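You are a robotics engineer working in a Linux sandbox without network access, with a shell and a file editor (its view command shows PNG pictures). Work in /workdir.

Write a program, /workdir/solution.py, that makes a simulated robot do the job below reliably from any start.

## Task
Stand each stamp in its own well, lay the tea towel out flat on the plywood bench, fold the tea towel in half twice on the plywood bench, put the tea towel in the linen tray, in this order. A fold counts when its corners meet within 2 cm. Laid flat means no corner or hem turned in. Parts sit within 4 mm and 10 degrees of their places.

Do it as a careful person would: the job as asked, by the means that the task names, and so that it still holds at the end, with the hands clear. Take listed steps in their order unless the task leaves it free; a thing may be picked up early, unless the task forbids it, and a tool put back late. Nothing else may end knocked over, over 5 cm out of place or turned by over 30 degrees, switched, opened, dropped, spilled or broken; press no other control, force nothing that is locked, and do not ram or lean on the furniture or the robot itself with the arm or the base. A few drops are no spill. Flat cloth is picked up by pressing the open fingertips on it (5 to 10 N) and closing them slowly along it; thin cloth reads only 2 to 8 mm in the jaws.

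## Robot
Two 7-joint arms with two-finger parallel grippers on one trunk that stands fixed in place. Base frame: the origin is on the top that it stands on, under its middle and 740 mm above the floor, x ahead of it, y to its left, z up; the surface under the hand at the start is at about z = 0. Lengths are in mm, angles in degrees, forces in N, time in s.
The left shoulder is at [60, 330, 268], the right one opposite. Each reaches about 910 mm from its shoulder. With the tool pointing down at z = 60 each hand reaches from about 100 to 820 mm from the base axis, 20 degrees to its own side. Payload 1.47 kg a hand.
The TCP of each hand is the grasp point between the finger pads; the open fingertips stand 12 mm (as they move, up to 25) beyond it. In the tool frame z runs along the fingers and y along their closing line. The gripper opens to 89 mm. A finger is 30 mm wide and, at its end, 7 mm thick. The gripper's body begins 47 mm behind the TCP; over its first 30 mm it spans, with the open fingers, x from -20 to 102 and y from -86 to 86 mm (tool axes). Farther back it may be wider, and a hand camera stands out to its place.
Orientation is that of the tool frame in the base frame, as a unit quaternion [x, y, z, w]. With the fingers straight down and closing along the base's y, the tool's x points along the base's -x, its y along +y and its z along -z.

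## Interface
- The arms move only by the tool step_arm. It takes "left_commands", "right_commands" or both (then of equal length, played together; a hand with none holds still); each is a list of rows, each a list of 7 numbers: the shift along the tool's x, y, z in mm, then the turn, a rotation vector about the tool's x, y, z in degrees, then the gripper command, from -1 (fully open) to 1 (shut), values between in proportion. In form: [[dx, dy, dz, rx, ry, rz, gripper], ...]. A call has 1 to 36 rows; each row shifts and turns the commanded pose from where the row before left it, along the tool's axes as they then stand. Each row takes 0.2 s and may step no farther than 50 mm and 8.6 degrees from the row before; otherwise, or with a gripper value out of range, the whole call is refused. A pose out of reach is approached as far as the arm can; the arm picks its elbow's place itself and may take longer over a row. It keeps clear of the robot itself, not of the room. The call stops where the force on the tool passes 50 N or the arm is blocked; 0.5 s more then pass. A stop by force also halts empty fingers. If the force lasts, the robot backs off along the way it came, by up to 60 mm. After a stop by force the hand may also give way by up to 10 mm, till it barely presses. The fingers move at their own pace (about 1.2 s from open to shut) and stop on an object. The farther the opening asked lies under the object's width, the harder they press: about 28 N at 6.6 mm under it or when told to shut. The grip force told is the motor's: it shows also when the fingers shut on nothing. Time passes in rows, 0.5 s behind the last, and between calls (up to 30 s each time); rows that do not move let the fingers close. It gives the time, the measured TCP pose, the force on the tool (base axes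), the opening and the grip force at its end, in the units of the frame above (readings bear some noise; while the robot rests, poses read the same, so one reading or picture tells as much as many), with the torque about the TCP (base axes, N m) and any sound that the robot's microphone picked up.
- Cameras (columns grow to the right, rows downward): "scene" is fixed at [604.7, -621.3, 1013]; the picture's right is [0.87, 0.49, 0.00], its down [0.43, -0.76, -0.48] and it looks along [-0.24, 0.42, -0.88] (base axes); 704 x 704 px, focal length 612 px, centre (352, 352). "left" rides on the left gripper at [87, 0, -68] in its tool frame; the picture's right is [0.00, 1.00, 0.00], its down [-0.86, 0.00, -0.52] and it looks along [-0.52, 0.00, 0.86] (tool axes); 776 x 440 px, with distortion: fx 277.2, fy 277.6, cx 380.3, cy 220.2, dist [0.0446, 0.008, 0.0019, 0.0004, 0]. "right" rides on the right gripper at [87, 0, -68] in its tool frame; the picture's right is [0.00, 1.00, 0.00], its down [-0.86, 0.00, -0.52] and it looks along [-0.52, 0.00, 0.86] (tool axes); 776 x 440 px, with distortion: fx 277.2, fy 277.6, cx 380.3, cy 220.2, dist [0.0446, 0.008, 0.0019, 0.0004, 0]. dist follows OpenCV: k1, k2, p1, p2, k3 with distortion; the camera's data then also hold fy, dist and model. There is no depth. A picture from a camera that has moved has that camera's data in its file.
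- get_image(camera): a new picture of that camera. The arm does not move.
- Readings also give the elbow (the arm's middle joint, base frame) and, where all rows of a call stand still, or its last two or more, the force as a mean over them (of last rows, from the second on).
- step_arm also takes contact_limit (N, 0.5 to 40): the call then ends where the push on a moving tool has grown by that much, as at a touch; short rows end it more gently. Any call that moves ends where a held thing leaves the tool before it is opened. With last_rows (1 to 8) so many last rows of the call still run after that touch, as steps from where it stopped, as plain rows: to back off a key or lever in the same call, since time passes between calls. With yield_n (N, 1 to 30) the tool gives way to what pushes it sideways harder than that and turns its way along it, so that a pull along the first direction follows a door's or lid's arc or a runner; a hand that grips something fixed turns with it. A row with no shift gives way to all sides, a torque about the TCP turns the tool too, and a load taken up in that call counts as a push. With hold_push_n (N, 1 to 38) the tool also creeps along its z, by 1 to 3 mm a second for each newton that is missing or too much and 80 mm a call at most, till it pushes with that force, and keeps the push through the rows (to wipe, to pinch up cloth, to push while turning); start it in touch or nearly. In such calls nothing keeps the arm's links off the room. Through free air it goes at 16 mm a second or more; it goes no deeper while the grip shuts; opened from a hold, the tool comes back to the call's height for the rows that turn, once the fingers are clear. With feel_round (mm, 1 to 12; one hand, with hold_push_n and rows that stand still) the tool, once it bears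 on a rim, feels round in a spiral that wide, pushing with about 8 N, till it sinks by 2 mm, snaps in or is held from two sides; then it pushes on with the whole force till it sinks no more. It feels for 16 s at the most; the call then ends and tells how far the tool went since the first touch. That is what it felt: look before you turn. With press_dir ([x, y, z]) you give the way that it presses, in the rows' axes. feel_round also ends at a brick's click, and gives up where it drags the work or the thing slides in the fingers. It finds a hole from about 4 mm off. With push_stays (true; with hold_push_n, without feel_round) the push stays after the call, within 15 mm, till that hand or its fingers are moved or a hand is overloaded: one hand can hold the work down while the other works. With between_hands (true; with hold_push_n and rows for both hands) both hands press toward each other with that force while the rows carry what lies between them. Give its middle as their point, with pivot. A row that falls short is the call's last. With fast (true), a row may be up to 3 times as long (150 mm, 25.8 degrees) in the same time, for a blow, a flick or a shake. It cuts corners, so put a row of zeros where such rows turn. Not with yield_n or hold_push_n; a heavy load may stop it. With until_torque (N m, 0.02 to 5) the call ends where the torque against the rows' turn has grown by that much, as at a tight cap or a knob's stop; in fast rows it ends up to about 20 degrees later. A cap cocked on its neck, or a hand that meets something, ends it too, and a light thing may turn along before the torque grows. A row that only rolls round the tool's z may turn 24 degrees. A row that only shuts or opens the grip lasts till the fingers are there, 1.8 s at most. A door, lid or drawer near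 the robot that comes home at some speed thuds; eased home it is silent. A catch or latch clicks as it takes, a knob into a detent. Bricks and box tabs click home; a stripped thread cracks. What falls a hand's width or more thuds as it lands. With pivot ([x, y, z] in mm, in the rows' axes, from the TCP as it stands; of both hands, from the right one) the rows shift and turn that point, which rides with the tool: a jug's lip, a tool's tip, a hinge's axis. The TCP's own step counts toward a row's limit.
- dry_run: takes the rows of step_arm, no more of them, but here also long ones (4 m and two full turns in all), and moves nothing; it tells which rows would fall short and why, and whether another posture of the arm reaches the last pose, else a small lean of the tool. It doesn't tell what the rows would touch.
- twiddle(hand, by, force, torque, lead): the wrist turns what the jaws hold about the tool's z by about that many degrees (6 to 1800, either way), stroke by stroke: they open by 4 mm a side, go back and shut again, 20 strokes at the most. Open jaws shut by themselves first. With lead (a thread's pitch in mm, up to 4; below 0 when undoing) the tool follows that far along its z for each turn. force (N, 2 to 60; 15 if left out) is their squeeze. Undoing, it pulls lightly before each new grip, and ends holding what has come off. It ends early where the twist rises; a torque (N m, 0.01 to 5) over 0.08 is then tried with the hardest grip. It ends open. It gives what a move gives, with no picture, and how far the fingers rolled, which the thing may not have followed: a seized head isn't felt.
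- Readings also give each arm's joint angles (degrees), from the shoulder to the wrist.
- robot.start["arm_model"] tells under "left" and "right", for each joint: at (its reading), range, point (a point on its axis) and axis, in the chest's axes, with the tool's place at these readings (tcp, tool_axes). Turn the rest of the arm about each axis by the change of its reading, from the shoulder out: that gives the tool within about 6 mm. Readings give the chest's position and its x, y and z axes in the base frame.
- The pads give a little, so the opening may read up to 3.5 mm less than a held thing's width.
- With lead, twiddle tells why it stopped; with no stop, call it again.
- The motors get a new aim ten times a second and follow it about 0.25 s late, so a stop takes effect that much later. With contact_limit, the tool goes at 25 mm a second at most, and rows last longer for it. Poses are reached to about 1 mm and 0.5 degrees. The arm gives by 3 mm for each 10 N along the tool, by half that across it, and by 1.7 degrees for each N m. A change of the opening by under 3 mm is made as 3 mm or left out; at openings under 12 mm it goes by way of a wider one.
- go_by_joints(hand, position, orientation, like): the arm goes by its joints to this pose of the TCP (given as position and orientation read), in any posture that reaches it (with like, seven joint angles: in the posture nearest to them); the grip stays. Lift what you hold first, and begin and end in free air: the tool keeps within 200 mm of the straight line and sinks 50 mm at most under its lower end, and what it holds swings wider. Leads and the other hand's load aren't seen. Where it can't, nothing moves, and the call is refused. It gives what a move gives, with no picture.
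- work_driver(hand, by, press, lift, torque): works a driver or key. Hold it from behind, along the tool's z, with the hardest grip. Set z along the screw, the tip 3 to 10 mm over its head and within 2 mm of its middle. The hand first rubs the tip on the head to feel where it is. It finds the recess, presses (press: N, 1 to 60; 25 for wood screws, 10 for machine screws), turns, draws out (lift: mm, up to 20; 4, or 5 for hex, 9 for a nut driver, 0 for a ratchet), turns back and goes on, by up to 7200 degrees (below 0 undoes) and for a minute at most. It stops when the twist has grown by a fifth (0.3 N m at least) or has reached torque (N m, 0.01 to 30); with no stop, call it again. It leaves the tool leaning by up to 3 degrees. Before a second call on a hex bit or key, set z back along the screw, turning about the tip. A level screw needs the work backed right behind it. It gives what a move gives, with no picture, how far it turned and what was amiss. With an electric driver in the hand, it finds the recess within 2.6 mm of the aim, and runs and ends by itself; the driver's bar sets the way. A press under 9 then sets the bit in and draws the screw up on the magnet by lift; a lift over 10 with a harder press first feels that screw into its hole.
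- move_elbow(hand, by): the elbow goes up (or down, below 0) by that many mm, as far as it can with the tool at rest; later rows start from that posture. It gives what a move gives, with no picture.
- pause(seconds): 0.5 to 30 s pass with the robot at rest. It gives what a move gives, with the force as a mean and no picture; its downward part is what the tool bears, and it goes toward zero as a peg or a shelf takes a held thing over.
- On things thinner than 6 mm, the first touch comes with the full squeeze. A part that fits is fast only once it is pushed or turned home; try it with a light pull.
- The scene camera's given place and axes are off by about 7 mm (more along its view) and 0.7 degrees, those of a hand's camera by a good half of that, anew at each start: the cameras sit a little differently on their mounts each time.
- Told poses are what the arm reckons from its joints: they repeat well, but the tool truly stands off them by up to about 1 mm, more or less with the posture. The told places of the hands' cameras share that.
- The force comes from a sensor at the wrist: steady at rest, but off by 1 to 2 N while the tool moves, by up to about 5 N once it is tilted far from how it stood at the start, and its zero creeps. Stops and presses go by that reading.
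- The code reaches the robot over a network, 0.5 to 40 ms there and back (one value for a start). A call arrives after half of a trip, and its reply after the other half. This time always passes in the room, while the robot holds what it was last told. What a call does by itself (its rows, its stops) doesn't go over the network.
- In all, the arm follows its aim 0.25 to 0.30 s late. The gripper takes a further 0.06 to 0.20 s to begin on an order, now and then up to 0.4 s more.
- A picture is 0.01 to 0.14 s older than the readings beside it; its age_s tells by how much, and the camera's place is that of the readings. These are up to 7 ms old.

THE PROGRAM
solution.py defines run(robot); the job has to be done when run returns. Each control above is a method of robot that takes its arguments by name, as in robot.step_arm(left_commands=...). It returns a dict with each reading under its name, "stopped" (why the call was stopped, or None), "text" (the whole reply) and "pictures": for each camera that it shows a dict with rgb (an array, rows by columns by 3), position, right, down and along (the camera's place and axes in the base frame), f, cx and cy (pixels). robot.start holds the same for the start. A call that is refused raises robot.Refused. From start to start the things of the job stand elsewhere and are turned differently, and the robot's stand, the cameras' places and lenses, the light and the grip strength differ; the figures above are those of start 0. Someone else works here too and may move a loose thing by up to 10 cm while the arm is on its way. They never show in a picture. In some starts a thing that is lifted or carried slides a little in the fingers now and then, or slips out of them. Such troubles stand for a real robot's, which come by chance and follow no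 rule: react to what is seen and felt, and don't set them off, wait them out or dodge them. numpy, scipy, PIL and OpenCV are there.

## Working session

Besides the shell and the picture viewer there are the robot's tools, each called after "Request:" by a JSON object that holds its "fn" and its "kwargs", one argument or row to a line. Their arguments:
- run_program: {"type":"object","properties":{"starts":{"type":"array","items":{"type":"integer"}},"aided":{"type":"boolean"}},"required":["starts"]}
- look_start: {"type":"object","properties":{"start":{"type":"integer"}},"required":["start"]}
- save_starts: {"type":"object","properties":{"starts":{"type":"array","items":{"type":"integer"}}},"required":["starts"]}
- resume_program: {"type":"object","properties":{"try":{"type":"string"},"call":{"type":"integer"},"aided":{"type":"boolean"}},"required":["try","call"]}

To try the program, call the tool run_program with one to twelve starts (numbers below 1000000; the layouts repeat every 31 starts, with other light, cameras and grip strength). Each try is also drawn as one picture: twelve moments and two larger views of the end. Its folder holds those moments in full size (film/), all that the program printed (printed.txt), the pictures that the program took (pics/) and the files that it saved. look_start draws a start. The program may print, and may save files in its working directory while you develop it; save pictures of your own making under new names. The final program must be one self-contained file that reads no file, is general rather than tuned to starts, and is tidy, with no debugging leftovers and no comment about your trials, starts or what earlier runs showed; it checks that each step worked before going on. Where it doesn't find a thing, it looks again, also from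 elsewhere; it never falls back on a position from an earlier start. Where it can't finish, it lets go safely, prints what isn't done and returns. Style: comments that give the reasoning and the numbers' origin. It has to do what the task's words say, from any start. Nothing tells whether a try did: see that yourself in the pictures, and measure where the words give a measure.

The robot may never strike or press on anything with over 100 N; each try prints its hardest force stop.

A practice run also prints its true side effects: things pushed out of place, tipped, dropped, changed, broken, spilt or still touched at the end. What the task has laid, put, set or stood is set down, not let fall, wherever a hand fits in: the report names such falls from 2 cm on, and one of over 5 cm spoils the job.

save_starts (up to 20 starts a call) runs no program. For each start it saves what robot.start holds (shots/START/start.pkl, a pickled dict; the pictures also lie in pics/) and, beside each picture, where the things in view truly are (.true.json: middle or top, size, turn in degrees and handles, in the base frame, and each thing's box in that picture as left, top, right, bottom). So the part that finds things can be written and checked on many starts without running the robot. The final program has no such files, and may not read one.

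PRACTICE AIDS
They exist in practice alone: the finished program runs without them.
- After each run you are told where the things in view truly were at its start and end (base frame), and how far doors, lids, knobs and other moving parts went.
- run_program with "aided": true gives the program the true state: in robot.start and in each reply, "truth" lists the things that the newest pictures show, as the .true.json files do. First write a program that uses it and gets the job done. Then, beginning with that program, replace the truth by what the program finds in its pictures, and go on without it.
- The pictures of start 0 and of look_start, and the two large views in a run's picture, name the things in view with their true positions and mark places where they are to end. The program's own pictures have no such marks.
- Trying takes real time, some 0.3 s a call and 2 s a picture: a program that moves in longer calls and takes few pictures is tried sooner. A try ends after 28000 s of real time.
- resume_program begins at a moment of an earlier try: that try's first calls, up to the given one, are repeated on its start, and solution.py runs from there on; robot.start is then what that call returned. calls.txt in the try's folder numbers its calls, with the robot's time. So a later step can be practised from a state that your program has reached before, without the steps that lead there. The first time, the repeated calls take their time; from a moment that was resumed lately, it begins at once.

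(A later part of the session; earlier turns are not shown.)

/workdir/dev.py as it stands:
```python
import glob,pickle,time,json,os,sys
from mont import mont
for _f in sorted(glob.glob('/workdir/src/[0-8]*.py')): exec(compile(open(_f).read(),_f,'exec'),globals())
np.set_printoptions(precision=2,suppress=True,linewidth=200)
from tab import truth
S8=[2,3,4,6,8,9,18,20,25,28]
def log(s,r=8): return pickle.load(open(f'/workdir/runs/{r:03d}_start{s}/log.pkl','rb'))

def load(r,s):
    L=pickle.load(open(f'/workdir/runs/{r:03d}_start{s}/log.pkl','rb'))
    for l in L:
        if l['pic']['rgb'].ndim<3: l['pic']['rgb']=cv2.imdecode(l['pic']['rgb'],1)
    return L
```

Request:
{"fn": "run_program", "kwargs": {
  "starts": [0,1,2,3,7,12,20,27],
  "aided": true
}}

```text
start 0: the program ran to its end; ended at 2119 s after 939 calls; force stops 0; side effects: none; picture: runs/029_start0/film.png
truly, at the start (base frame, mm): round stamp middle [555.0, 492.0, 13.0], turned -3.0 degrees; square stamp middle [431.0, 268.0, 35.0], turned 16.0 degrees; triangle stamp middle [526.0, 335.0, 35.0], turned 90.0 degrees; hexagon stamp middle [458.0, 161.0, 26.0], turned 83.0 degrees; oblong stamp middle [484.0, 322.0, 35.0], turned 167.0 degrees; oval stamp middle [491.0, 250.0, 35.0], turned -142.0 degrees; diamond stamp middle [548.0, 260.0, 35.0], turned 2.0 degrees; pentagon stamp middle [474.0, 449.0, 26.0], turned -82.0 degrees; tea towel middle [419.0, -66.0, 10.0], its own corners [[573.0, -75.0, 1.0], [534.0, 15.0, 29.0], [273.0, -16.0, 1.0], [298.0, -122.0, 1.0]], 41% lying open; plywood bench top [186.0, -40.0, 0.0], turned 90.0 degrees; linen tray top [386.0, -426.0, 4.0], turned 111.0 degrees; stamp board middle [406.0, 305.0, 5.0], turned 90.0 degrees;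 stamp holder middle [336.0, 305.0, 18.0], turned 90.0 degrees
truly, at the end (base frame, mm): round stamp middle [555.0, 492.0, 13.0], turned -3.0 degrees; square stamp middle [435.0, 263.0, 35.0], turned 18.0 degrees; triangle stamp middle [528.0, 333.0, 35.0], turned 91.0 degrees; hexagon stamp middle [458.0, 159.0, 26.0], turned 80.0 degrees; oblong stamp middle [486.0, 319.0, 35.0], turned 169.0 degrees; oval stamp middle [495.0, 247.0, 35.0], turned -140.0 degrees; diamond stamp middle [552.0, 258.0, 35.0], turned 3.0 degrees; pentagon stamp middle [474.0, 449.0, 26.0], turned -82.0 degrees; tea towel middle [211.0, -79.0, 18.0], its own corners [[417.0, -87.0, 3.0], [165.0, -142.0, 12.0], [103.0, -30.0, 1.0], [224.0, -84.0, 37.0]], 25% lying open; plywood bench top [186.0, -40.0, 0.0], turned 90.0 degrees; linen tray top [386.0, -426.0, 4.0], turned 111.0 degrees; stamp holder middle [339.0, 298.0, 18.0], turned 91.0 degrees; stamp board middle [409.0, 300.0, 5.0], turned 91.0 degrees; linen tray middle [386.0, -426.0, 13.0], turned 111.0 degrees
flat? inf None False 0.22 [-272,-462,-309,-327]
flat? inf 4 False 0.23 [-234,-373,-229,-261]
TROUBLE 0 the tea towel couldn't be laid flat
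flat? inf None False 0.24 [-251,-396,-231,-267]
flat? inf None False 0.22 [-354,-475,-285,-356]
flat? inf None False 0.23 [-346,-482,-284,-356]
flat? inf None False 0.23 [-338,-465,-270,-353]
flat? inf 4 False 0.31 [-291,-397,-261,-254]
flat? inf None False 0.29 [-310,-439,-354,-264]
flat? inf 4 False 0.35 [-208,-373,-299,-137]
flat? inf None False 0.32 [-216,-369,-293,-103]
flat? inf None False 0.24 [-210,-290,-255,-69]
flat? inf 4 False 0.26 [-200,-281,-257,-67]
flat? inf None False 0.27 [-225,-292,-275,-83]
flat? inf None False 0.31 [-155,-238,-233,-12]
flat? inf 4 True 0.33 [-158,-155,-229,-6]
flat? inf 8 False 0.45 [-164,-265,-384,-62]
TROUBLE 0 the tea towel couldn't be laid flat
flat? inf 5 False 0.43 [-185,-315,-433,-135]
flat? inf 8 False 0.42 [-188,-368,-493,-212]
flat? inf 13 False 0.46 [-188,-386,-476,-231]
TROUBLE 0 the fingers didn't get hold of the tea towel
flat? inf 9 False 0.47 [-186,-387,-476,-231]
flat? inf 11 False 0.49 [-86,-352,-443,-165]
TROUBLE 0 the left arm fell short
flat? inf 4 False 0.29 [-136,-297,-309,-188]
flat? inf None False 0.24 [-111,-300,-314,-185]
flat? inf 9 False 0.33 [-2,-259,-294,-95]
flat? inf 6 True 0.32 [10,-234,-217,-83]
flat? inf 4 False 0.32 [-2,-270,-325,-113]
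flat? inf 4 False 0.34 [-93,-348,-458,-217]
flat? inf 5 False 0.37 [-164,-429,-486,-257]
flat? inf 5 False 0.27 [-280,-433,-489,-306]
flat? inf None False 0.22 [-368,-437,-498,-417]
flat? inf None False 0.29 [-282,-434,-498,-371]
flat? inf None False 0.26 [-331,-427,-511,-406]
flat? inf None False 0.29 [-302,-426,-512,-412]
TROUBLE 0 the fingers didn't get hold of the tea towel
flat? inf None False 0.29 [-304,-426,-512,-411]
flat? inf 4 False 0.33 [-206,-391,-515,-364]
flat? inf 4 False 0.3 [-215,-391,-516,-375]
flat? inf None False 0.19 [-192,-403,-513,-403]
flat? inf None False 0.26 [-162,-324,-469,-345]
flat? inf None False 0.27 [-79,-237,-378,-259]
flat? inf None False 0.3 [-51,-280,-387,-248]
flat? inf None False 0.3 [-129,-285,-400,-246]
flat? inf None False 0.35 [-129,-339,-456,-247]
flat? inf 5 False 0.37 [-129,-366,-497,-249]
flat? inf None False 0.23 [-127,-370,-497,-310]
flat? inf None False 0.23 [-132,-388,-495,-320]
flat? inf None False 0.23 [-140,-404,-497,-328]
flat? inf None False 0.26 [-166,-421,-478,-341]
TROUBLE 0 the tea towel couldn't be laid flat
END the tea towel couldn't be laid flat 2115.6

start 1: the program ran to its end; ended at 622 s after 285 calls; force stops 0; side effects: none; picture: runs/029_start1/film.png
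truly, at the start (base frame, mm): round stamp middle [518.0, 496.0, 26.0], turned 115.0 degrees; square stamp middle [490.0, 279.0, 35.0], turned 107.0 degrees; triangle stamp middle [576.0, 385.0, 35.0], turned 90.0 degrees; hexagon stamp middle [581.0, 265.0, 35.0], turned 90.0 degrees; oblong stamp middle [505.0, 363.0, 35.0], turned 14.0 degrees; oval stamp middle [557.0, 205.0, 26.0], turned -67.0 degrees; diamond stamp middle [581.0, 325.0, 35.0], turned 90.0 degrees; pentagon stamp middle [483.0, 435.0, 35.0], turned -127.0 degrees; tea towel middle [384.0, 16.0, 12.0], its own corners [[527.0, 66.0, 1.0], [458.0, 139.0, 35.0], [224.0, 19.0, 1.0], [292.0, -79.0, 1.0]], 40% lying open; plywood bench top [236.0, 10.0, 0.0], turned 90.0 degrees; linen tray top [459.0, -359.0, 4.0], turned 115.0 degrees; stamp holder middle [386.0, 355.0, 18.0], turned 90.0 degrees; stamp board middle [456.0, 355.0, 5.0], turned 90.0 degrees
truly, at the end (base frame, mm): round stamp middle [518.0, 496.0, 26.0], turned 115.0 degrees; square stamp middle [490.0, 279.0, 35.0], turned 107.0 degrees; triangle stamp middle [576.0, 385.0, 35.0], turned 90.0 degrees; hexagon stamp middle [581.0, 265.0, 35.0], turned 90.0 degrees; oblong stamp middle [505.0, 363.0, 35.0], turned 14.0 degrees; oval stamp middle [557.0, 205.0, 26.0], turned -67.0 degrees; diamond stamp middle [581.0, 325.0, 35.0], turned 90.0 degrees; pentagon stamp middle [483.0, 435.0, 35.0], turned -127.0 degrees; tea towel middle [462.0, -366.0, 13.0], its own corners [[525.0, -239.0, 5.0], [516.0, -352.0, 5.0], [519.0, -248.0, 10.0], [508.0, -244.0, 11.0]], 28% lying open; plywood bench top [236.0, 10.0, 0.0], turned 90.0 degrees; linen tray top [462.0, -361.0, 4.0], turned 114.0 degrees; stamp holder middle [386.0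, 355.0, 18.0], turned 90.0 degrees; stamp board middle [456.0, 355.0, 5.0], turned 90.0 degrees; linen tray middle [462.0, -361.0, 13.0], turned 114.0 degrees
flat? inf 9 False 0.4 [-128,-198,-432,-364]
flat? inf 20 False 0.77 [-290,-60,-42,-280]
flat? 63.9 35 True 1.0 [25,-414,-424,15]
flat? 6.0 35 False 1.0 [-18,-458,-468,-30]
EXP lay [15,15] 1 side 22 over [16,-40] (5, '[-15,16]') low 5 [[0,1],[-1,4]]
EXP lay [15,15] 0 side 22 over [-3,-23] (5, '[-14,9]') low 5 [[-10,1],[9,5]]
EXP lay [5,5] 0 side 22 over [-4,-27] (5, '[-17,9]') low 7 [[-10,0],[9,6]]
EXP lay [6,24] 0 side 22 over [-3,-23] (5, '[-14,8]') low 5 [[-10,-1],[8,5]]
EXP lay [17,40] 0.5 side 22 over [26,-20] (5, '[0,15]') low 5 [[-1,0],[0,3]]
EXP lay [1,40] 0.5 side 22 over [27,-26] (5, '[-2,14]') low 5 [[-1,1],[-1,3]]
EXP lay [-12,40] 0.5 side 22 over [21,-27] (5, '[-4,13]') low 5 [[0,0],[0,2]]
EXP lay [-15,40] 0.5 side 22 over [22,-28] (5, '[-5,13]') low 5 [[-1,1],[-1,3]]
EXP F1 left [4,-5,0] right [-16,-4,1]
EXP F1seen [327,218] upper-outline [[4,-13],[2,20]] lengths [208,229] [219,221]
EXP lay [15,15] 1 side 6 over [-1,-14] (3, '[-8,-16]') low 1 False
EXP lay [15,15] 0 side 6 over [-11,-10] (3, '[-11,-14]') low 1 False
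EXP lay [5,5] 0 side 6 over [-17,-21] (3, '[-19,-12]') low 2 [[-8,-1],[12,1]]
EXP lay [13,17] 0 side 6 over [-8,-13] (3, '[-11,-10]') low 1 False
EXP lay [24,32] 0.5 side 6 over [7,-1] (2, '[4,-11]') low 0 False
EXP lay [19,30] 0.5 side 6 over [2,-2] (2, '[1,-8]') low 0 False
EXP F2 D [0,-24,-1] A [3,-17,3] B [-1,-9,5] MAX 23
EXP F2seen [221,169] [24, 10, 17, 16, 10, 8]
EXP T D [-54,-100,0] A [-18,2,6] B [-9,-6,5] MAX 113
END None 617.5

start 2: the program ran to its end; ended at 582 s after 259 calls; force stops 0; side effects: none; picture: runs/029_start2/film.png
truly, at the start (base frame, mm): round stamp middle [452.0, 418.0, 35.0], turned 136.0 degrees; square stamp middle [492.0, 161.0, 26.0], turned 165.0 degrees; triangle stamp middle [551.0, 374.0, 35.0], turned 43.0 degrees; hexagon stamp middle [541.0, 145.0, 26.0], turned -82.0 degrees; oblong stamp middle [519.0, 451.0, 30.0], turned -179.0 degrees; oval stamp middle [517.0, 235.0, 35.0], turned -99.0 degrees; diamond stamp middle [531.0, 275.0, 35.0], turned 90.0 degrees; pentagon stamp middle [434.0, 342.0, 35.0], turned -168.0 degrees; tea towel middle [335.0, -72.0, 12.0], its own corners [[482.0, -33.0, 2.0], [425.0, 42.0, 38.0], [177.0, -36.0, 1.0], [229.0, -141.0, 1.0]], 40% lying open; linen tray top [420.0, -326.0, 4.0], turned 81.0 degrees; stamp holder middle [336.0, 305.0, 18.0], turned 90.0 degrees; stamp board middle [406.0, 305.0, 5.0], turned 90.0 degrees; linen tray middle [420.0, -326.0, 13.0], turned 81.0 degrees
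truly, at the end (base frame, mm): round stamp middle [452.0, 418.0, 35.0], turned 136.0 degrees; square stamp middle [492.0, 161.0, 26.0], turned 165.0 degrees; triangle stamp middle [551.0, 374.0, 35.0], turned 43.0 degrees; hexagon stamp middle [541.0, 145.0, 26.0], turned -82.0 degrees; oblong stamp middle [519.0, 451.0, 30.0], turned -179.0 degrees; oval stamp middle [517.0, 235.0, 35.0], turned -99.0 degrees; diamond stamp middle [531.0, 275.0, 35.0], turned 90.0 degrees; pentagon stamp middle [434.0, 342.0, 35.0], turned -168.0 degrees; tea towel middle [421.0, -314.0, 8.0], its own corners [[541.0, -251.0, 5.0], [524.0, -251.0, 6.0], [534.0, -269.0, 8.0], [528.0, -258.0, 8.0]], 27% lying open; plywood bench top [186.0, -40.0, 0.0], turned 90.0 degrees; linen tray top [421.0, -327.0, 4.0], turned 81.0 degrees; stamp holder middle [336.0, 305.0, 18.0], turned 90.0 degrees; stamp board middle [406.0, 305.0, 5.0], turned 90.0 degrees; linen tray middle [421.0, -327.0, 13.0], turned 81.0 degrees
flat? inf 5 False 0.4 [-122,-180,-428,-376]
flat? inf 16 False 0.59 [-130,-192,-460,-380]
flat? inf 20 False 0.75 [-266,-54,-46,-278]
flat? 76.6 35 True 1.0 [28,-408,-422,17]
flat? 4.1 35 False 1.0 [-18,-456,-472,-36]
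EXP lay [12,12] 0.5 side 17 over [2,-32] (5, '[-17,7]') low 5 [[-6,1],[5,3]]
EXP lay [21,39] 0.5 side 17 over [19,-21] (5, '[-3,6]') low 5 [[-5,0],[4,4]]
EXP lay [13,40] 0.5 side 17 over [28,-17] (5, '[4,10]') low 5 [[-2,0],[0,3]]
EXP lay [-5,40] 0.5 side 17 over [30,-19] (5, '[3,11]') low 5 [[-2,1],[-1,4]]
EXP F1 left [21,-1,0] right [-7,3,1]
EXP F1seen [331,223] upper-outline [[-1,-6],[0,3]] lengths [212,228] [217,220]
EXP lay [14,14] 0.5 side 5 over [-31,-27] (3, '[-29,-7]') low 3 [[-12,0],[18,-5]]
EXP lay [40,40] 0.5 side 5 over [4,-4] (3, '[0,-8]') low 1 False
EXP F2 D [0,-25,0] A [-8,-15,3] B [-8,-10,3] MAX 25
EXP F2seen [222,160] [25, 5, 16, 18, 13, 13]
EXP T D [-17,-3,1] A [-12,-9,3] B [-4,-19,3] MAX 20
END None 576.5

start 3: the program ran to its end; ended at 1535 s after 678 calls; force stops 0; side effects: linen tray was pushed out of place; picture: runs/029_start3/film.png
truly, at the start (base frame, mm): round stamp middle [543.0, 395.0, 13.0], turned 119.0 degrees; square stamp middle [479.0, 121.0, 35.0], turned -128.0 degrees; triangle stamp middle [526.0, 235.0, 35.0], turned 90.0 degrees; hexagon stamp middle [531.0, 115.0, 35.0], turned 90.0 degrees; oblong stamp middle [461.0, 240.0, 35.0], turned 90.0 degrees; oval stamp middle [461.0, 60.0, 30.0], turned 8.0 degrees; diamond stamp middle [531.0, 175.0, 35.0], turned 90.0 degrees; pentagon stamp middle [429.0, 297.0, 35.0], turned 86.0 degrees; tea towel middle [365.0, -165.0, 12.0], its own corners [[515.0, -147.0, 1.0], [467.0, -68.0, 33.0], [210.0, -130.0, 1.0], [255.0, -237.0, 1.0]], 40% lying open; plywood bench top [186.0, -140.0, 0.0], turned 90.0 degrees; linen tray top [370.0, -462.0, 4.0], turned 81.0 degrees; stamp holder middle [336.0, 205.0, 18.0], turned 90.0 degrees; stamp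 board middle [406.0, 205.0, 5.0], turned 90.0 degrees; linen tray middle [370.0, -462.0, 13.0], turned 81.0 degrees
truly, at the end (base frame, mm): round stamp middle [543.0, 395.0, 13.0], turned 119.0 degrees; square stamp middle [479.0, 121.0, 35.0], turned -128.0 degrees; triangle stamp middle [526.0, 235.0, 35.0], turned 90.0 degrees; hexagon stamp middle [531.0, 115.0, 35.0], turned 90.0 degrees; oblong stamp middle [461.0, 240.0, 35.0], turned 90.0 degrees; oval stamp middle [461.0, 60.0, 30.0], turned 8.0 degrees; diamond stamp middle [531.0, 175.0, 35.0], turned 90.0 degrees; pentagon stamp middle [429.0, 297.0, 35.0], turned 86.0 degrees; tea towel middle [373.0, -231.0, 8.0], its own corners [[602.0, -139.0, 9.0], [304.0, -176.0, 1.0], [140.0, -241.0, 1.0], [500.0, -325.0, 1.0]], 68% lying open; plywood bench top [186.0, -140.0, 0.0], turned 90.0 degrees; linen tray top [314.0, -486.0, 4.0], turned 83.0 degrees; stamp holder middle [336.0, 205.0, 18.0], turned 90.0 degrees; stamp board middle [406.0, 205.0, 5.0], turned 90.0 degrees; linen tray middle [314.0, -486.0, 13.0], turned 83.0 degrees
e -27 over [-25,28] (5, '[-1,-10]') low 5 [[3,1],[-2,4]]
EXP lay [40,-9] 0.5 side -27 over [-20,37] (5, '[7,-11]') low 4 [[1,1],[0,3]]
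EXP lay [40,-15] 0.5 side -27 over [-21,36] (5, '[6,-11]') low 4 [[0,1],[0,3]]
EXP F1 left [-3,-6,3] right [21,0,4]
EXP F1seen [332,227] upper-outline [[0,1],[-1,-4]] lengths [231,214] [219,221]
EXP lay [14,14] 0.5 side 2 over False (0, 0) low 3 [[10,1],[-12,7]]
EXP F2 D [5,3,-2] A [12,12,3] B [-161,-177,-2] MAX 256
TROUBLE 2 the tea towel doesn't lie folded
flat? inf 4 False 0.29 [-258,-106,-252,-247]
flat? inf None False 0.27 [-163,-131,-246,-243]
flat? inf None False 0.2 [-301,-187,-232,-235]
flat? inf None False 0.25 [-297,-257,-217,-222]
flat? inf 4 False 0.29 [-259,-285,-201,-205]
flat? inf 5 False 0.32 [-163,-169,-112,-111]
flat? inf None False 0.26 [-163,-110,-37,-94]
flat? inf 4 True 0.3 [-145,-75,5,-48]
flat? inf 5 True 0.29 [-141,-19,26,-42]
flat? inf 4 True 0.32 [-131,-34,-8,-24]
flat? inf None False 0.21 [-39,-39,89,-28]
flat? inf None True 0.19 [-7,-29,93,-16]
flat? inf None True 0.24 [-139,-121,38,-13]
flat? inf 4 True 0.26 [-183,-62,79,14]
TROUBLE 0 the tea towel couldn't be laid flat
flat? inf 5 True 0.28 [-154,-51,87,37]
flat? inf 7 True 0.35 [-80,-43,92,87]
flat? inf 8 True 0.51 [-81,-130,51,-4]
flat? inf 8 True 0.42 [-75,-129,-119,-14]
flat? inf 12 False 0.44 [-125,-241,-255,-9]
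flat? inf 11 True 0.45 [-43,-225,-255,9]
flat? inf 6 True 0.37 [3,-223,-255,10]
flat? inf 6 True 0.38 [23,-218,-256,-42]
flat? inf 7 True 0.4 [-7,-215,-256,-42]
flat? inf 8 False 0.44 [-53,-285,-303,-79]
flat? inf 7 False 0.42 [-87,-300,-334,-134]
flat? inf 8 False 0.44 [-62,-289,-333,-99]
flat? inf 9 False 0.48 [-125,-387,-450,-219]
flat? inf 7 False 0.46 [-126,-388,-482,-219]
TROUBLE 0 the tea towel couldn't be laid flat
flat? inf 8 False 0.48 [-77,-358,-477,-172]
flat? inf 4 False 0.42 [-88,-357,-477,-161]
flat? inf 9 False 0.55 [-59,-336,-482,-129]
flat? inf 15 True 0.68 [14,-302,-466,-105]
flat? inf 16 True 0.68 [1,-302,-466,-106]
TROUBLE 0 the fingers didn't get hold of the tea towel
flat? inf 14 True 0.68 [-5,-302,-466,-106]
TROUBLE 0 the fingers didn't get hold of the tea towel
flat? inf 15 True 0.68 [-4,-302,-466,-106]
TROUBLE 0 the fingers didn't get hold of the tea towel
flat? inf 15 True 0.68 [-4,-302,-466,-106]
TROUBLE 0 the fingers didn't get hold of the tea towel
flat? inf 15 True 0.68 [-4,-302,-466,-106]
TROUBLE 0 the fingers didn't get hold of the tea towel
END the fingers didn't get hold of the tea towel 1531.3

start 7: the program ran to its end; ended at 596 s after 268 calls; force stops 0; side effects: none; picture: runs/029_start7/film.png
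truly, at the start (base frame, mm): round stamp middle [562.0, 399.0, 13.0], turned 62.0 degrees; square stamp middle [515.0, 110.0, 35.0], turned -85.0 degrees; triangle stamp middle [576.0, 235.0, 35.0], turned 90.0 degrees; hexagon stamp middle [581.0, 115.0, 35.0], turned 90.0 degrees; oblong stamp middle [525.0, 234.0, 35.0], turned -130.0 degrees; oval stamp middle [511.0, 57.0, 26.0], turned 104.0 degrees; diamond stamp middle [581.0, 175.0, 35.0], turned 90.0 degrees; pentagon stamp middle [509.0, 297.0, 35.0], turned 90.0 degrees; tea towel middle [373.0, -159.0, 12.0], its own corners [[527.0, -160.0, 1.0], [484.0, -75.0, 29.0], [223.0, -107.0, 1.0], [256.0, -214.0, 1.0]], 41% lying open; plywood bench top [236.0, -140.0, 0.0], turned 90.0 degrees; linen tray top [483.0, -491.0, 4.0], turned 95.0 degrees; stamp holder middle [386.0, 205.0, 18.0], turned 90.0 degrees; stamp board middle [456.0, 205.0, 5.0], turned 90.0 degrees; linen tray middle [483.0, -491.0, 13.0], turned 95.0 degrees
truly, at the end (base frame, mm): round stamp middle [562.0, 399.0, 13.0], turned 62.0 degrees; square stamp middle [515.0, 110.0, 35.0], turned -85.0 degrees; triangle stamp middle [576.0, 235.0, 35.0], turned 90.0 degrees; hexagon stamp middle [581.0, 115.0, 35.0], turned 90.0 degrees; oblong stamp middle [525.0, 234.0, 35.0], turned -130.0 degrees; oval stamp middle [511.0, 57.0, 26.0], turned 104.0 degrees; diamond stamp middle [581.0, 175.0, 35.0], turned 90.0 degrees; pentagon stamp middle [509.0, 297.0, 35.0], turned 90.0 degrees; tea towel middle [496.0, -465.0, 17.0], its own corners [[611.0, -419.0, 8.0], [588.0, -400.0, 24.0], [493.0, -522.0, 5.0], [580.0, -396.0, 13.0]], 26% lying open; plywood bench top [236.0, -140.0, 0.0], turned 90.0 degrees; linen tray top [489.0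, -480.0, 4.0], turned 93.0 degrees; stamp holder middle [386.0, 205.0, 18.0], turned 90.0 degrees; stamp board middle [456.0, 205.0, 5.0], turned 90.0 degrees; linen tray middle [489.0, -480.0, 13.0], turned 93.0 degrees
flat? inf 6 False 0.41 [-128,-172,-432,-400]
flat? inf 15 False 0.61 [-128,-182,-462,-400]
flat? inf 30 False 0.77 [-296,-44,-46,-368]
flat? 67.1 35 True 1.0 [25,-412,-420,14]
flat? 8.2 35 False 1.0 [-22,-458,-468,-34]
EXP lay [12,12] 0.5 side -26 over [-37,14] (5, '[-14,-9]') low 5 [[5,1],[-5,3]]
EXP lay [38,13] 0.5 side -26 over [-30,32] (5, '[-2,-10]') low 5 [[4,-1],[-2,4]]
EXP lay [40,-3] 0.5 side -26 over [-30,36] (5, '[0,-11]') low 5 [[4,-2],[-1,3]]
EXP lay [40,-15] 0.5 side -26 over [-30,36] (5, '[0,-11]') low 5 [[5,-2],[-1,4]]
EXP F1 left [-13,2,11] right [21,5,0]
EXP F1seen [335,225] upper-outline [[-2,5],[-10,-8]] lengths [234,209] [219,221]
EXP lay [14,14] 0.5 side -7 over [-15,-10] (3, '[-12,20]') low 3 [[20,10],[-4,5]]
EXP lay [30,28] 0.5 side -7 over [-1,7] (3, '[3,19]') low 1 False
EXP lay [29,23] 0.5 side -7 over [-6,6] (3, '[0,18]') low 2 [[10,7],[-7,7]]
EXP lay [32,20] 0.5 side -7 over [-4,5] (3, '[2,16]') low 2 [[7,8],[-5,7]]
EXP F2 D [-4,11,-3] A [-1,23,-1] B [-12,-19,12] MAX 45
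EXP F2seen [225,160] [45, 12, 23, 34, 12, 24]
EXP T D [-91,-124,-9] A [30,-23,-6] B [7,-3,11] MAX 157
END None 590.1

start 12: the program ran to its end; ended at 1018 s after 461 calls; force stops 0; side effects: printed towel on the floor; linen tray was pushed out of place; picture: runs/029_start12/film.png
truly, at the start (base frame, mm): round stamp middle [490.0, 428.0, 13.0], turned -170.0 degrees; square stamp middle [398.0, 198.0, 35.0], turned -141.0 degrees; triangle stamp middle [476.0, 285.0, 35.0], turned 90.0 degrees; hexagon stamp middle [477.0, 229.0, 35.0], turned -76.0 degrees; oblong stamp middle [387.0, 251.0, 35.0], turned -159.0 degrees; oval stamp middle [393.0, 95.0, 26.0], turned -14.0 degrees; diamond stamp middle [496.0, 95.0, 26.0], turned 109.0 degrees; pentagon stamp middle [394.0, 349.0, 35.0], turned 158.0 degrees; tea towel middle [293.0, -140.0, 10.0], its own corners [[445.0, -161.0, 1.0], [415.0, -71.0, 19.0], [154.0, -77.0, 1.0], [167.0, -190.0, 1.0]], 41% lying open; plywood bench top [136.0, -90.0, 0.0], turned 90.0 degrees; linen tray top [301.0, -426.0, 4.0], turned 117.0 degrees; stamp holder middle [286.0, 255.0, 18.0], turned 90.0 degrees; stamp board middle [356.0, 255.0, 5.0], turned 90.0 degrees
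truly, at the end (base frame, mm): round stamp middle [490.0, 428.0, 13.0], turned -170.0 degrees; square stamp middle [398.0, 198.0, 35.0], turned -141.0 degrees; triangle stamp middle [476.0, 285.0, 35.0], turned 90.0 degrees; hexagon stamp middle [477.0, 229.0, 35.0], turned -76.0 degrees; oblong stamp middle [387.0, 251.0, 35.0], turned -159.0 degrees; oval stamp middle [393.0, 95.0, 26.0], turned -14.0 degrees; diamond stamp middle [495.0, 94.0, 26.0], turned 108.0 degrees; pentagon stamp middle [394.0, 349.0, 35.0], turned 158.0 degrees; plywood bench top [136.0, -90.0, 0.0], turned 90.0 degrees; linen tray top [300.0, -490.0, 4.0], turned 117.0 degrees; stamp board middle [356.0, 255.0, 5.0], turned 90.0 degrees; stamp holder middle [286.0, 255.0, 18.0], turned 90.0 degrees; linen tray middle [300.0, -490.0, 13.0], turned 117.0 degrees
flat? inf 10 False 0.41 [-112,-142,-402,-390]
flat? inf 28 False 0.77 [-310,-50,-50,-310]
TROUBLE 0 the fingers didn't get hold of the tea towel
flat? inf 30 True 0.83 [-286,27,30,-306]
flat? inf 30 False 0.85 [-342,-30,-20,-334]
TROUBLE 0 the fingers didn't get hold of the tea towel
flat? 77.7 34 True 0.86 [-332,29,29,-332]
flat? inf 30 False 0.89 [-360,-28,-24,-380]
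flat? 76.8 35 True 1.0 [34,-404,-412,26]
flat? 4.6 35 False 1.0 [-22,-460,-466,-28]
EXP lay [12,12] 0.5 side -21 over [-30,8] (5, '[-13,-7]') low 5 [[4,1],[-4,4]]
EXP lay [35,16] 0.5 side -21 over [-21,19] (5, '[-3,-7]') low 5 [[5,1],[-3,3]]
EXP lay [40,7] 0.5 side -21 over [-22,24] (5, '[-1,-8]') low 5 [[4,0],[-1,4]]
EXP lay [40,-6] 0.5 side -21 over [-26,24] (5, '[-3,-9]') low 5 [[2,0],[0,4]]
EXP F1 left [-14,2,2] right [23,4,4]
EXP F1seen [335,226] upper-outline [[1,0],[-9,-8]] lengths [229,208] [219,219]
EXP lay [14,14] 0.5 side -1 over False (1, '[2,37]') low 2 [[-5,3],[-2,3]]
EXP F2 D [-3,10,-2] A [11,15,1] B [-180,-162,-2] MAX 261
TROUBLE 2 the tea towel doesn't lie folded
flat? inf 5 False 0.28 [-272,-94,-258,-262]
flat? inf 6 False 0.31 [-230,-74,-196,-200]
TROUBLE 0 stopped in row 3 (right hand): the held thing left the tool; the commanded pose is now the measured one
flat? inf 4 False 0.31 [-232,-68,-196,-202]
flat? inf None True 0.27 [-98,-60,-90,-92]
flat? inf None True 0.26 [-62,-54,-66,-64]
flat? inf None True 0.27 [-54,-52,-66,-64]
flat? inf None True 0.26 [-44,-26,-56,-54]
flat? inf None True 0.25 [-74,-24,-52,-54]
flat? inf None True 0.27 [-100,-34,-42,-44]
TROUBLE 0 the fingers didn't get hold of the tea towel
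flat? inf None True 0.28 [-106,-26,-42,-44]
TROUBLE 0 the fingers didn't get hold of the tea towel
flat? inf 4 True 0.27 [-130,-24,-38,-40]
flat? inf None True 0.24 [-138,7,-12,-10]
flat? inf 5 True 0.24 [-134,76,4,2]
TROUBLE 0 the tea towel wasn't found
TROUBLE 0 the tea towel wasn't found
END the tea towel wasn't found 1013.8

start 20: the program ran to its end; ended at 602 s after 266 calls; force stops 0; side effects: none; picture: runs/029_start20/film.png
truly, at the start (base frame, mm): round stamp middle [567.0, 368.0, 35.0], turned -136.0 degrees; square stamp middle [492.0, 109.0, 26.0], turned -174.0 degrees; triangle stamp middle [610.0, 280.0, 35.0], turned -63.0 degrees; hexagon stamp middle [581.0, 165.0, 35.0], turned 90.0 degrees; oblong stamp middle [533.0, 287.0, 35.0], turned -170.0 degrees; oval stamp middle [526.0, 204.0, 35.0], turned 178.0 degrees; diamond stamp middle [581.0, 225.0, 35.0], turned 90.0 degrees; pentagon stamp middle [509.0, 347.0, 35.0], turned 90.0 degrees; tea towel middle [435.0, -127.0, 14.0], its own corners [[595.0, -131.0, 1.0], [545.0, -39.0, 25.0], [286.0, -81.0, 1.0], [320.0, -181.0, 8.0]], 37% lying open; plywood bench top [236.0, -90.0, 0.0], turned 90.0 degrees; linen tray top [418.0, -323.0, 4.0], turned 75.0 degrees; stamp holder middle [386.0, 255.0, 18.0], turned 90.0 degrees; stamp board middle [456.0, 255.0, 5.0], turned 90.0 degrees; linen tray middle [418.0, -323.0, 13.0], turned 75.0 degrees
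truly, at the end (base frame, mm): round stamp middle [567.0, 368.0, 35.0], turned -136.0 degrees; square stamp middle [492.0, 109.0, 26.0], turned -174.0 degrees; triangle stamp middle [610.0, 280.0, 35.0], turned -63.0 degrees; hexagon stamp middle [581.0, 165.0, 35.0], turned 90.0 degrees; oblong stamp middle [533.0, 287.0, 35.0], turned -170.0 degrees; oval stamp middle [526.0, 204.0, 35.0], turned 178.0 degrees; diamond stamp middle [581.0, 225.0, 35.0], turned 90.0 degrees; pentagon stamp middle [509.0, 347.0, 35.0], turned 90.0 degrees; tea towel middle [435.0, -332.0, 13.0], its own corners [[541.0, -262.0, 17.0], [478.0, -362.0, 5.0], [556.0, -286.0, 21.0], [542.0, -275.0, 32.0]], 28% lying open; plywood bench top [236.0, -90.0, 0.0], turned 90.0 degrees; linen tray top [422.0, -324.0, 4.0], turned 75.0 degrees; stamp holder middle [386.0, 255.0, 18.0], turned 90.0 degrees; stamp board middle [456.0, 255.0, 5.0], turned 90.0 degrees; linen tray middle [422.0, -324.0, 13.0], turned 75.0 degrees
flat? inf 7 False 0.41 [-59,-109,-368,-337]
flat? inf 11 False 0.6 [-59,-153,-427,-338]
TROUBLE 0 stopped in row 13 (left hand): the arm was blocked (forearm on something outside); the commanded pose is now the measure
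flat? inf 20 False 0.71 [-342,-81,-56,-300]
flat? 62.2 35 True 0.98 [21,-414,-417,12]
flat? 4.2 35 False 0.99 [-24,-456,-460,-22]
EXP lay [12,12] 0.5 side 24 over [11,-37] (5, '[-16,12]') low 5 [[-5,2],[2,3]]
EXP lay [16,40] 0.5 side 24 over [37,-23] (5, '[4,14]') low 5 [[-2,1],[-2,3]]
EXP lay [-7,40] 0.5 side 24 over [32,-25] (5, '[1,14]') low 5 [[-1,1],[-2,3]]
EXP lay [-15,40] 0.5 side 24 over [34,-26] (4, '[-4,11]') low 5 [[-1,1],[-2,3]]
EXP F1 left [13,2,4] right [-24,5,0]
EXP F1seen [331,217] upper-outline [[1,-9],[4,14]] lengths [211,232] [221,222]
EXP lay [14,14] 0.5 side 5 over [-24,-26] (3, '[-25,-12]') low 2 [[28,1],[14,3]]
EXP lay [40,40] 0.5 side 5 over [4,0] (3, '[2,-11]') low 2 [[2,1],[-14,1]]
EXP F2 D [-3,-21,-3] A [-1,-17,4] B [0,-7,4] MAX 21
EXP F2seen [221,171] [21, 10, 18, 15, 8, 9]
EXP T D [-35,-113,-12] A [4,-12,15] B [21,-19,4] MAX 118
END None 596.9

start 27: the program ran to its end; ended at 702 s after 318 calls; force stops 0; side effects: none; picture: runs/029_start27/film.png
truly, at the start (base frame, mm): round stamp middle [581.0, 445.0, 35.0], turned 90.0 degrees; square stamp middle [577.0, 169.0, 12.0], turned -127.0 degrees; triangle stamp middle [592.0, 385.0, 35.0], turned 65.0 degrees; hexagon stamp middle [510.0, 201.0, 26.0], turned -179.0 degrees; oblong stamp middle [511.0, 390.0, 35.0], turned 90.0 degrees; oval stamp middle [484.0, 256.0, 35.0], turned -58.0 degrees; diamond stamp middle [594.0, 334.0, 35.0], turned -98.0 degrees; pentagon stamp middle [590.0, 497.0, 26.0], turned 59.0 degrees; tea towel middle [408.0, -16.0, 12.0], its own corners [[551.0, 20.0, 1.0], [501.0, 96.0, 37.0], [252.0, 16.0, 1.0], [299.0, -91.0, 1.0]], 40% lying open; plywood bench top [236.0, 10.0, 0.0], turned 90.0 degrees; linen tray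 top [445.0, -329.0, 4.0], turned 66.0 degrees; stamp holder middle [386.0, 355.0, 18.0], turned 90.0 degrees; stamp board middle [456.0, 355.0, 5.0], turned 90.0 degrees; linen tray middle [445.0, -329.0, 13.0], turned 66.0 degrees
truly, at the end (base frame, mm): round stamp middle [581.0, 445.0, 35.0], turned 90.0 degrees; square stamp middle [577.0, 169.0, 12.0], turned -127.0 degrees; triangle stamp middle [592.0, 385.0, 35.0], turned 65.0 degrees; hexagon stamp middle [510.0, 201.0, 26.0], turned -179.0 degrees; oblong stamp middle [511.0, 390.0, 35.0], turned 90.0 degrees; oval stamp middle [484.0, 256.0, 35.0], turned -58.0 degrees; diamond stamp middle [594.0, 334.0, 35.0], turned -98.0 degrees; pentagon stamp middle [590.0, 497.0, 26.0], turned 59.0 degrees; tea towel middle [469.0, -347.0, 13.0], its own corners [[603.0, -314.0, 5.0], [553.0, -363.0, 5.0], [589.0, -325.0, 7.0], [586.0, -302.0, 9.0]], 28% lying open; plywood bench top [236.0, 10.0, 0.0], turned 90.0 degrees; linen tray top [466.0, -346.0, 4.0], turned 65.0 degrees; stamp holder middle [386.0, 355.0, 18.0], turned 90.0 degrees; stamp board middle [456.0, 355.0, 5.0], turned 90.0 degrees; linen tray middle [466.0, -346.0, 13.0], turned 65.0 degrees
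flat? inf 5 False 0.4 [-102,-152,-400,-354]
flat? inf 8 False 0.47 [-102,-160,-356,-354]
flat? inf 14 False 0.57 [-110,-168,-378,-366]
flat? inf 12 False 0.57 [-114,-222,-382,-366]
flat? inf 20 False 0.78 [-296,-54,-46,-312]
flat? 65.1 35 True 1.0 [28,-410,-424,14]
flat? 7.0 35 False 1.0 [-14,-454,-470,-32]
EXP lay [15,15] 1 side 19 over [20,-42] (5, '[-14,11]') low 5 [[-1,1],[-1,3]]
EXP lay [15,15] 0 side 19 over [-4,-21] (5, '[-13,2]') low 5 [[-12,1],[12,5]]
EXP lay [5,5] 0 side 19 over [-4,-25] (5, '[-15,2]') low 8 [[-13,0],[10,6]]
EXP lay [7,23] 0 side 19 over [-2,-21] (5, '[-13,3]') low 5 [[-12,-1],[10,6]]
EXP lay [17,40] 0.5 side 19 over [27,-20] (5, '[2,9]') low 5 [[-4,0],[2,3]]
EXP lay [0,40] 0.5 side 19 over [28,-25] (5, '[-1,9]') low 5 [[-2,0],[0,2]]
EXP lay [-15,40] 0.5 side 19 over [25,-23] (5, '[0,11]') low 5 [[-1,1],[-1,3]]
EXP lay [-15,40] 0.5 side 19 over [30,-24] (4, '[-4,9]') low 5 [[-2,0],[-1,3]]
EXP F1 left [21,-7,5] right [-16,0,9]
EXP F1seen [332,229] upper-outline [[4,-10],[-4,1]] lengths [211,233] [219,221]
EXP lay [15,15] 1 side 7 over [-16,-36] (3, '[-25,-7]') low 2 [[27,-12],[23,-9]]
EXP lay [15,15] 0 side 7 over [-28,-27] (3, '[-28,-2]') low 2 [[34,-9],[18,-4]]
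EXP lay [5,5] 0 side 7 over [-38,-32] (3, '[-35,-2]') low 3 [[-1,3],[-1,5]]
EXP lay [12,18] 0 side 7 over [-25,-30] (3, '[-27,-1]') low 2 [[38,-6],[17,-4]]
EXP lay [40,40] 0.5 side 7 over [3,-2] (3, '[1,-3]') low 2 [[11,-8],[-9,-6]]
EXP F2 D [6,-32,0] A [5,-23,3] B [0,-13,3] MAX 32
EXP F2seen [226,162] [31, 11, 23, 19, 13, 8]
EXP T D [-25,-66,0] A [-20,4,4] B [-8,-16,2] MAX 70
END None 697.6
```

```bash
cd /workdir; cat vt.py vf.py; grep -v "^     t \|pic \|elbow" runs/029_start0/notes.txt | head -50 | cut -c1-200; for s in 0 1 2 3 7 12 20 27; do grep -h "EXP refused\|EXP unwound" runs/029_start$s/notes.txt | head -4 | cut -c1-150; done
```

```text
# vt.py RUN starts tag [half] [ncols]: zoomed top views round the towel with true corners
from dev import *
r=int(sys.argv[1]);ims=[];tag=sys.argv[3];H=int(sys.argv[4]) if len(sys.argv)>4 else 190;n=int(sys.argv[5]) if len(sys.argv)>5 else 4
for s in sys.argv[2].split(','):
    for l in load(r,int(s)):
        if l.get('tag')==tag and l['cam']!='scene' and 'top' in l:
            t=l['truth']['tea towel'];m=np.array(t['centre'][:2]);G=Grid(m-H,m+H,2*H/(1800//n))
            v=View(l['pic'],l.get('mount',np.zeros(6)));im=np.ascontiguousarray(np.uint8(G.draw(v,v.rgb,4.))[::-1,::-1,::-1])
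            for c in t['own_corners']:
                p=(np.array(c[:2])-G.low)/G.step;cv2.circle(im,(int(im.shape[1]-1-p[1]),int(im.shape[0]-1-p[0])),2,(0,0,255),-1)
            cv2.putText(im,s,(3,14),0,.5,(255,0,0));ims.append(im)
mont(ims,n,'v/a.jpg')
# vf.py RUN starts ncols fromTag tag+cam... : whole pictures
from dev import *
r=int(sys.argv[1]);n=int(sys.argv[3]);tags=sys.argv[4:];ims=[]
for s in sys.argv[2].split(','):
    L=load(r,int(s));i=[k for k,l in enumerate(L) if l.get('tag')==tags[0]];i=i[-1] if tags[0] in('S','F1','F2') else i[0]
    for t in tags[1:]:
        for l in L[i:]:
            if l.get('tag') and l['tag']+l['cam'][0]==t:
                im=l['pic']['rgb'][...,::-1]
                im=im[130:500,200:700] if l['cam']=='scene' else im[:,90:686]
                im=cv2.resize(np.ascontiguousarray(im),(1800//n,1330//n),interpolation=cv2.INTER_AREA)
                cv2.putText(im,s+' '+l['tag'],(3,14),0,.5,(255,0,0));ims.append(im);break
        else: ims.append(np.zeros((1330//n,1800//n,3),np.uint8))
mont(ims,n,'v/a.jpg')
mount [ 0.5  2.4  1.6 -0.3  0.1 -0.6] [335.3 304.2   0.3] 0.36164319204021517
EXP tray (array([ 384., -428.]), 21) 0.91 [-2. -2.]
  TRUTH S (0.41, 46.0, [[573, -75, 1], [534, 15, 29], [273, -16, 1], [298, -122, 1]])
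flat? inf 9 False 0.41 [-30,-69,-330,-305]
EXP hold [2.9, 3.6]
  TRUTH S (0.79, 17.0, [[311, -217, 6], [552, -210, 1], [572, 102, 1], [318, 84, 1]])
flat? inf 30 False 0.79 [-292,-51,-31,-285]
  TRUTH hover (0.79, 17.0, [[311, -217, 6], [552, -210, 1], [572, 102, 1], [318, 84, 1]])
EXP hover 15 15 17
  TRUTH out (0.82, 23.0, [[326, -228, 1], [628, -215, -14], [619, 95, -27], [320, 78, 1]])
EXP out 18 20 [[4,0],[-2,2]] true [[-3,-2],[0,-2]]
  TRUTH held (0.84, 21.0, [[326, -228, 1], [631, -213, 13], [638, 90, 8], [320, 78, 1]])
EXP jaws l 1.6 [[8,0,-15]]
EXP jaws r 1.6 [[1,0,-24]]
EXP hold [1.6, 1.6]
EXP hold [1.6, 1.6]
EXP hold [1.6, 2.0]
  TRUTH low (0.91, 93.0, [[628, -228, -5], [240, -211, 91], [235, 82, 93], [622, 78, 1]])
  TRUTH S (0.99, 5.0, [[626, -229, -6], [187, -210, 1], [189, 97, 4], [622, 78, 1]])
flat? 62.3 35 True 0.99 [24,-416,-414,19]
EXP draw back 44
  TRUTH hover (0.99, 5.0, [[626, -229, -6], [187, -210, 1], [189, 97, 4], [622, 78, 1]])
EXP hover 7 7 7
  TRUTH S (1.0, 7.0, [[584, -233, 2], [145, -208, 1], [147, 97, 4], [584, 75, 2]])
flat? 4.1 35 False 1.0 [-19,-458,-456,-19]
  TRUTH hover (1.0, 7.0, [[584, -233, 2], [145, -208, 1], [147, 97, 4], [584, 75, 2]])
EXP hover 15 15 17
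  TRUTH out (1.0, 5.0, [[631, -212, -12], [195, -192, 1], [196, 116, 4], [632, 96, -6]])
EXP out 18 21 [[-1,0],[2,2]] true [[-1,0],[-2,0]]
  TRUTH held (1.0, 16.0, [[632, -212, 16], [195, -192, 1], [196, 116, 4], [630, 95, 13]])
EXP jaws l 2.0 [[0,0,-23]]
EXP jaws r 2.0 [[2,-1,-26]]
EXP hold [2.0, 2.0]
EXP hold [2.0, 1.6]
EXP hold [2.0, 2.0]
EXP hold [1.6, 2.0]
  TRUTH apex (0.56, 216.0, [[366, -211, 216], [581, -193, 1], [582, 114, 1], [367, 91, 214]])
EXP apex 10 [[-20,115],[-22,-193]] true [[-1,-1],[0,0]] side -22
EXP hold [1.6, 2.0]
  TRUTH check (0.52, 119.0, [[491, -189, 119], [581, -193, 1], [582, 114, 1], [492, 111, 117]])
EXP lay [15,15] 1 side -22 over [-31,28] (5, '[-4,-12]') low 5 [[0,1],[0,4]]
EXP hold [1.6, 2.0]
  TRUTH apex (0.54, 216.0, [[363, -213, 216], [581, -193, 1], [582, 114, 1], [365, 90, 215]])
EXP apex 10 [[-20,115],[-22,-193]] true [[-1,-1],[0,0]] side -22
EXP hold [1.6, 2.0]
  TRUTH check (0.51, 119.0, [[490, -189, 119], [571, -194, 1], [592, 114, 1], [491, 111, 117]])
EXP lay [15,15] 0 side -22 over [-13,11] (5, '[-2,-3]') low 5 [[9,1],[-9,3]]
EXP hold [1.6, 2.0]
  TRUTH apex (0.56, 216.0, [[363, -190, 216], [569, -194, 1], [593, 114, 1], [366, 113, 215]])
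EXP apex 10 [[-9,114],[-34,-193]] true [[-1,0],[0,-1]] side -22
EXP unwound left [17.7, -23.8, 0.3, 128.3, 0.1, 75.4, -42.3]
EXP unwound right [-16.8, -26.4, -0.4, 117.0, -0.2, 89.6, 3.0]
EXP unwound left [17.8, -23.6, 0.1, 128.1, 0.1, 75.5, -42.0]
EXP unwound right [-16.7, -26.6, -0.6, 117.3, -0.3, 89.4, 2.8]
EXP unwound left [17.8, -23.6, -0.1, 128.1, 0.2, 75.5, -42.4]
EXP unwound right [-16.9, -26.7, -0.4, 117.5, -0.2, 89.1, 2.9]
EXP unwound left [17.7, -23.8, 0.1, 128.2, 0.3, 75.5, -42.0]
EXP unwound right [-16.6, -26.7, -0.5, 117.3, -0.2, 89.3, 3.1]
EXP unwound left [17.5, -23.8, 0.3, 128.2, 0.2, 75.5, -42.2]
EXP unwound right [-16.7, -26.8, -0.6, 117.4, -0.1, 89.2, 2.6]
EXP unwound right [-16.8, -26.6, -0.3, 117.4, -0.3, 89.3, 3.0]
EXP unwound left [17.8, -23.8, 0.1, 128.2, 0.1, 75.5, -42.1]
EXP unwound right [-17.0, -26.6, -0.1, 117.2, -0.3, 89.3, 2.8]
EXP unwound right [-17.0, -26.8, -0.3, 117.5, -0.2, 89.1, 3.0]
EXP unwound left [17.9, -23.8, -0.1, 128.2, 0.0, 75.4, -42.0]
EXP unwound right [-16.1, -26.4, -1.0, 117.2, -0.3, 89.3, 3.0]
EXP unwound left [17.5, -23.6, 0.4, 128.0, 0.1, 75.6, -42.2]
EXP unwound right [-16.9, -26.5, -0.3, 117.2, -0.1, 89.4, 2.7]
EXP unwound left [17.2, -23.6, 0.6, 128.0, 0.2, 75.6, -42.3]
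EXP unwound left [17.5, -23.6, 0.4, 128.0, 0.1, 75.7, -42.2]
EXP unwound right [-16.7, -26.5, -0.3, 117.1, -0.3, 89.4, 2.8]
```

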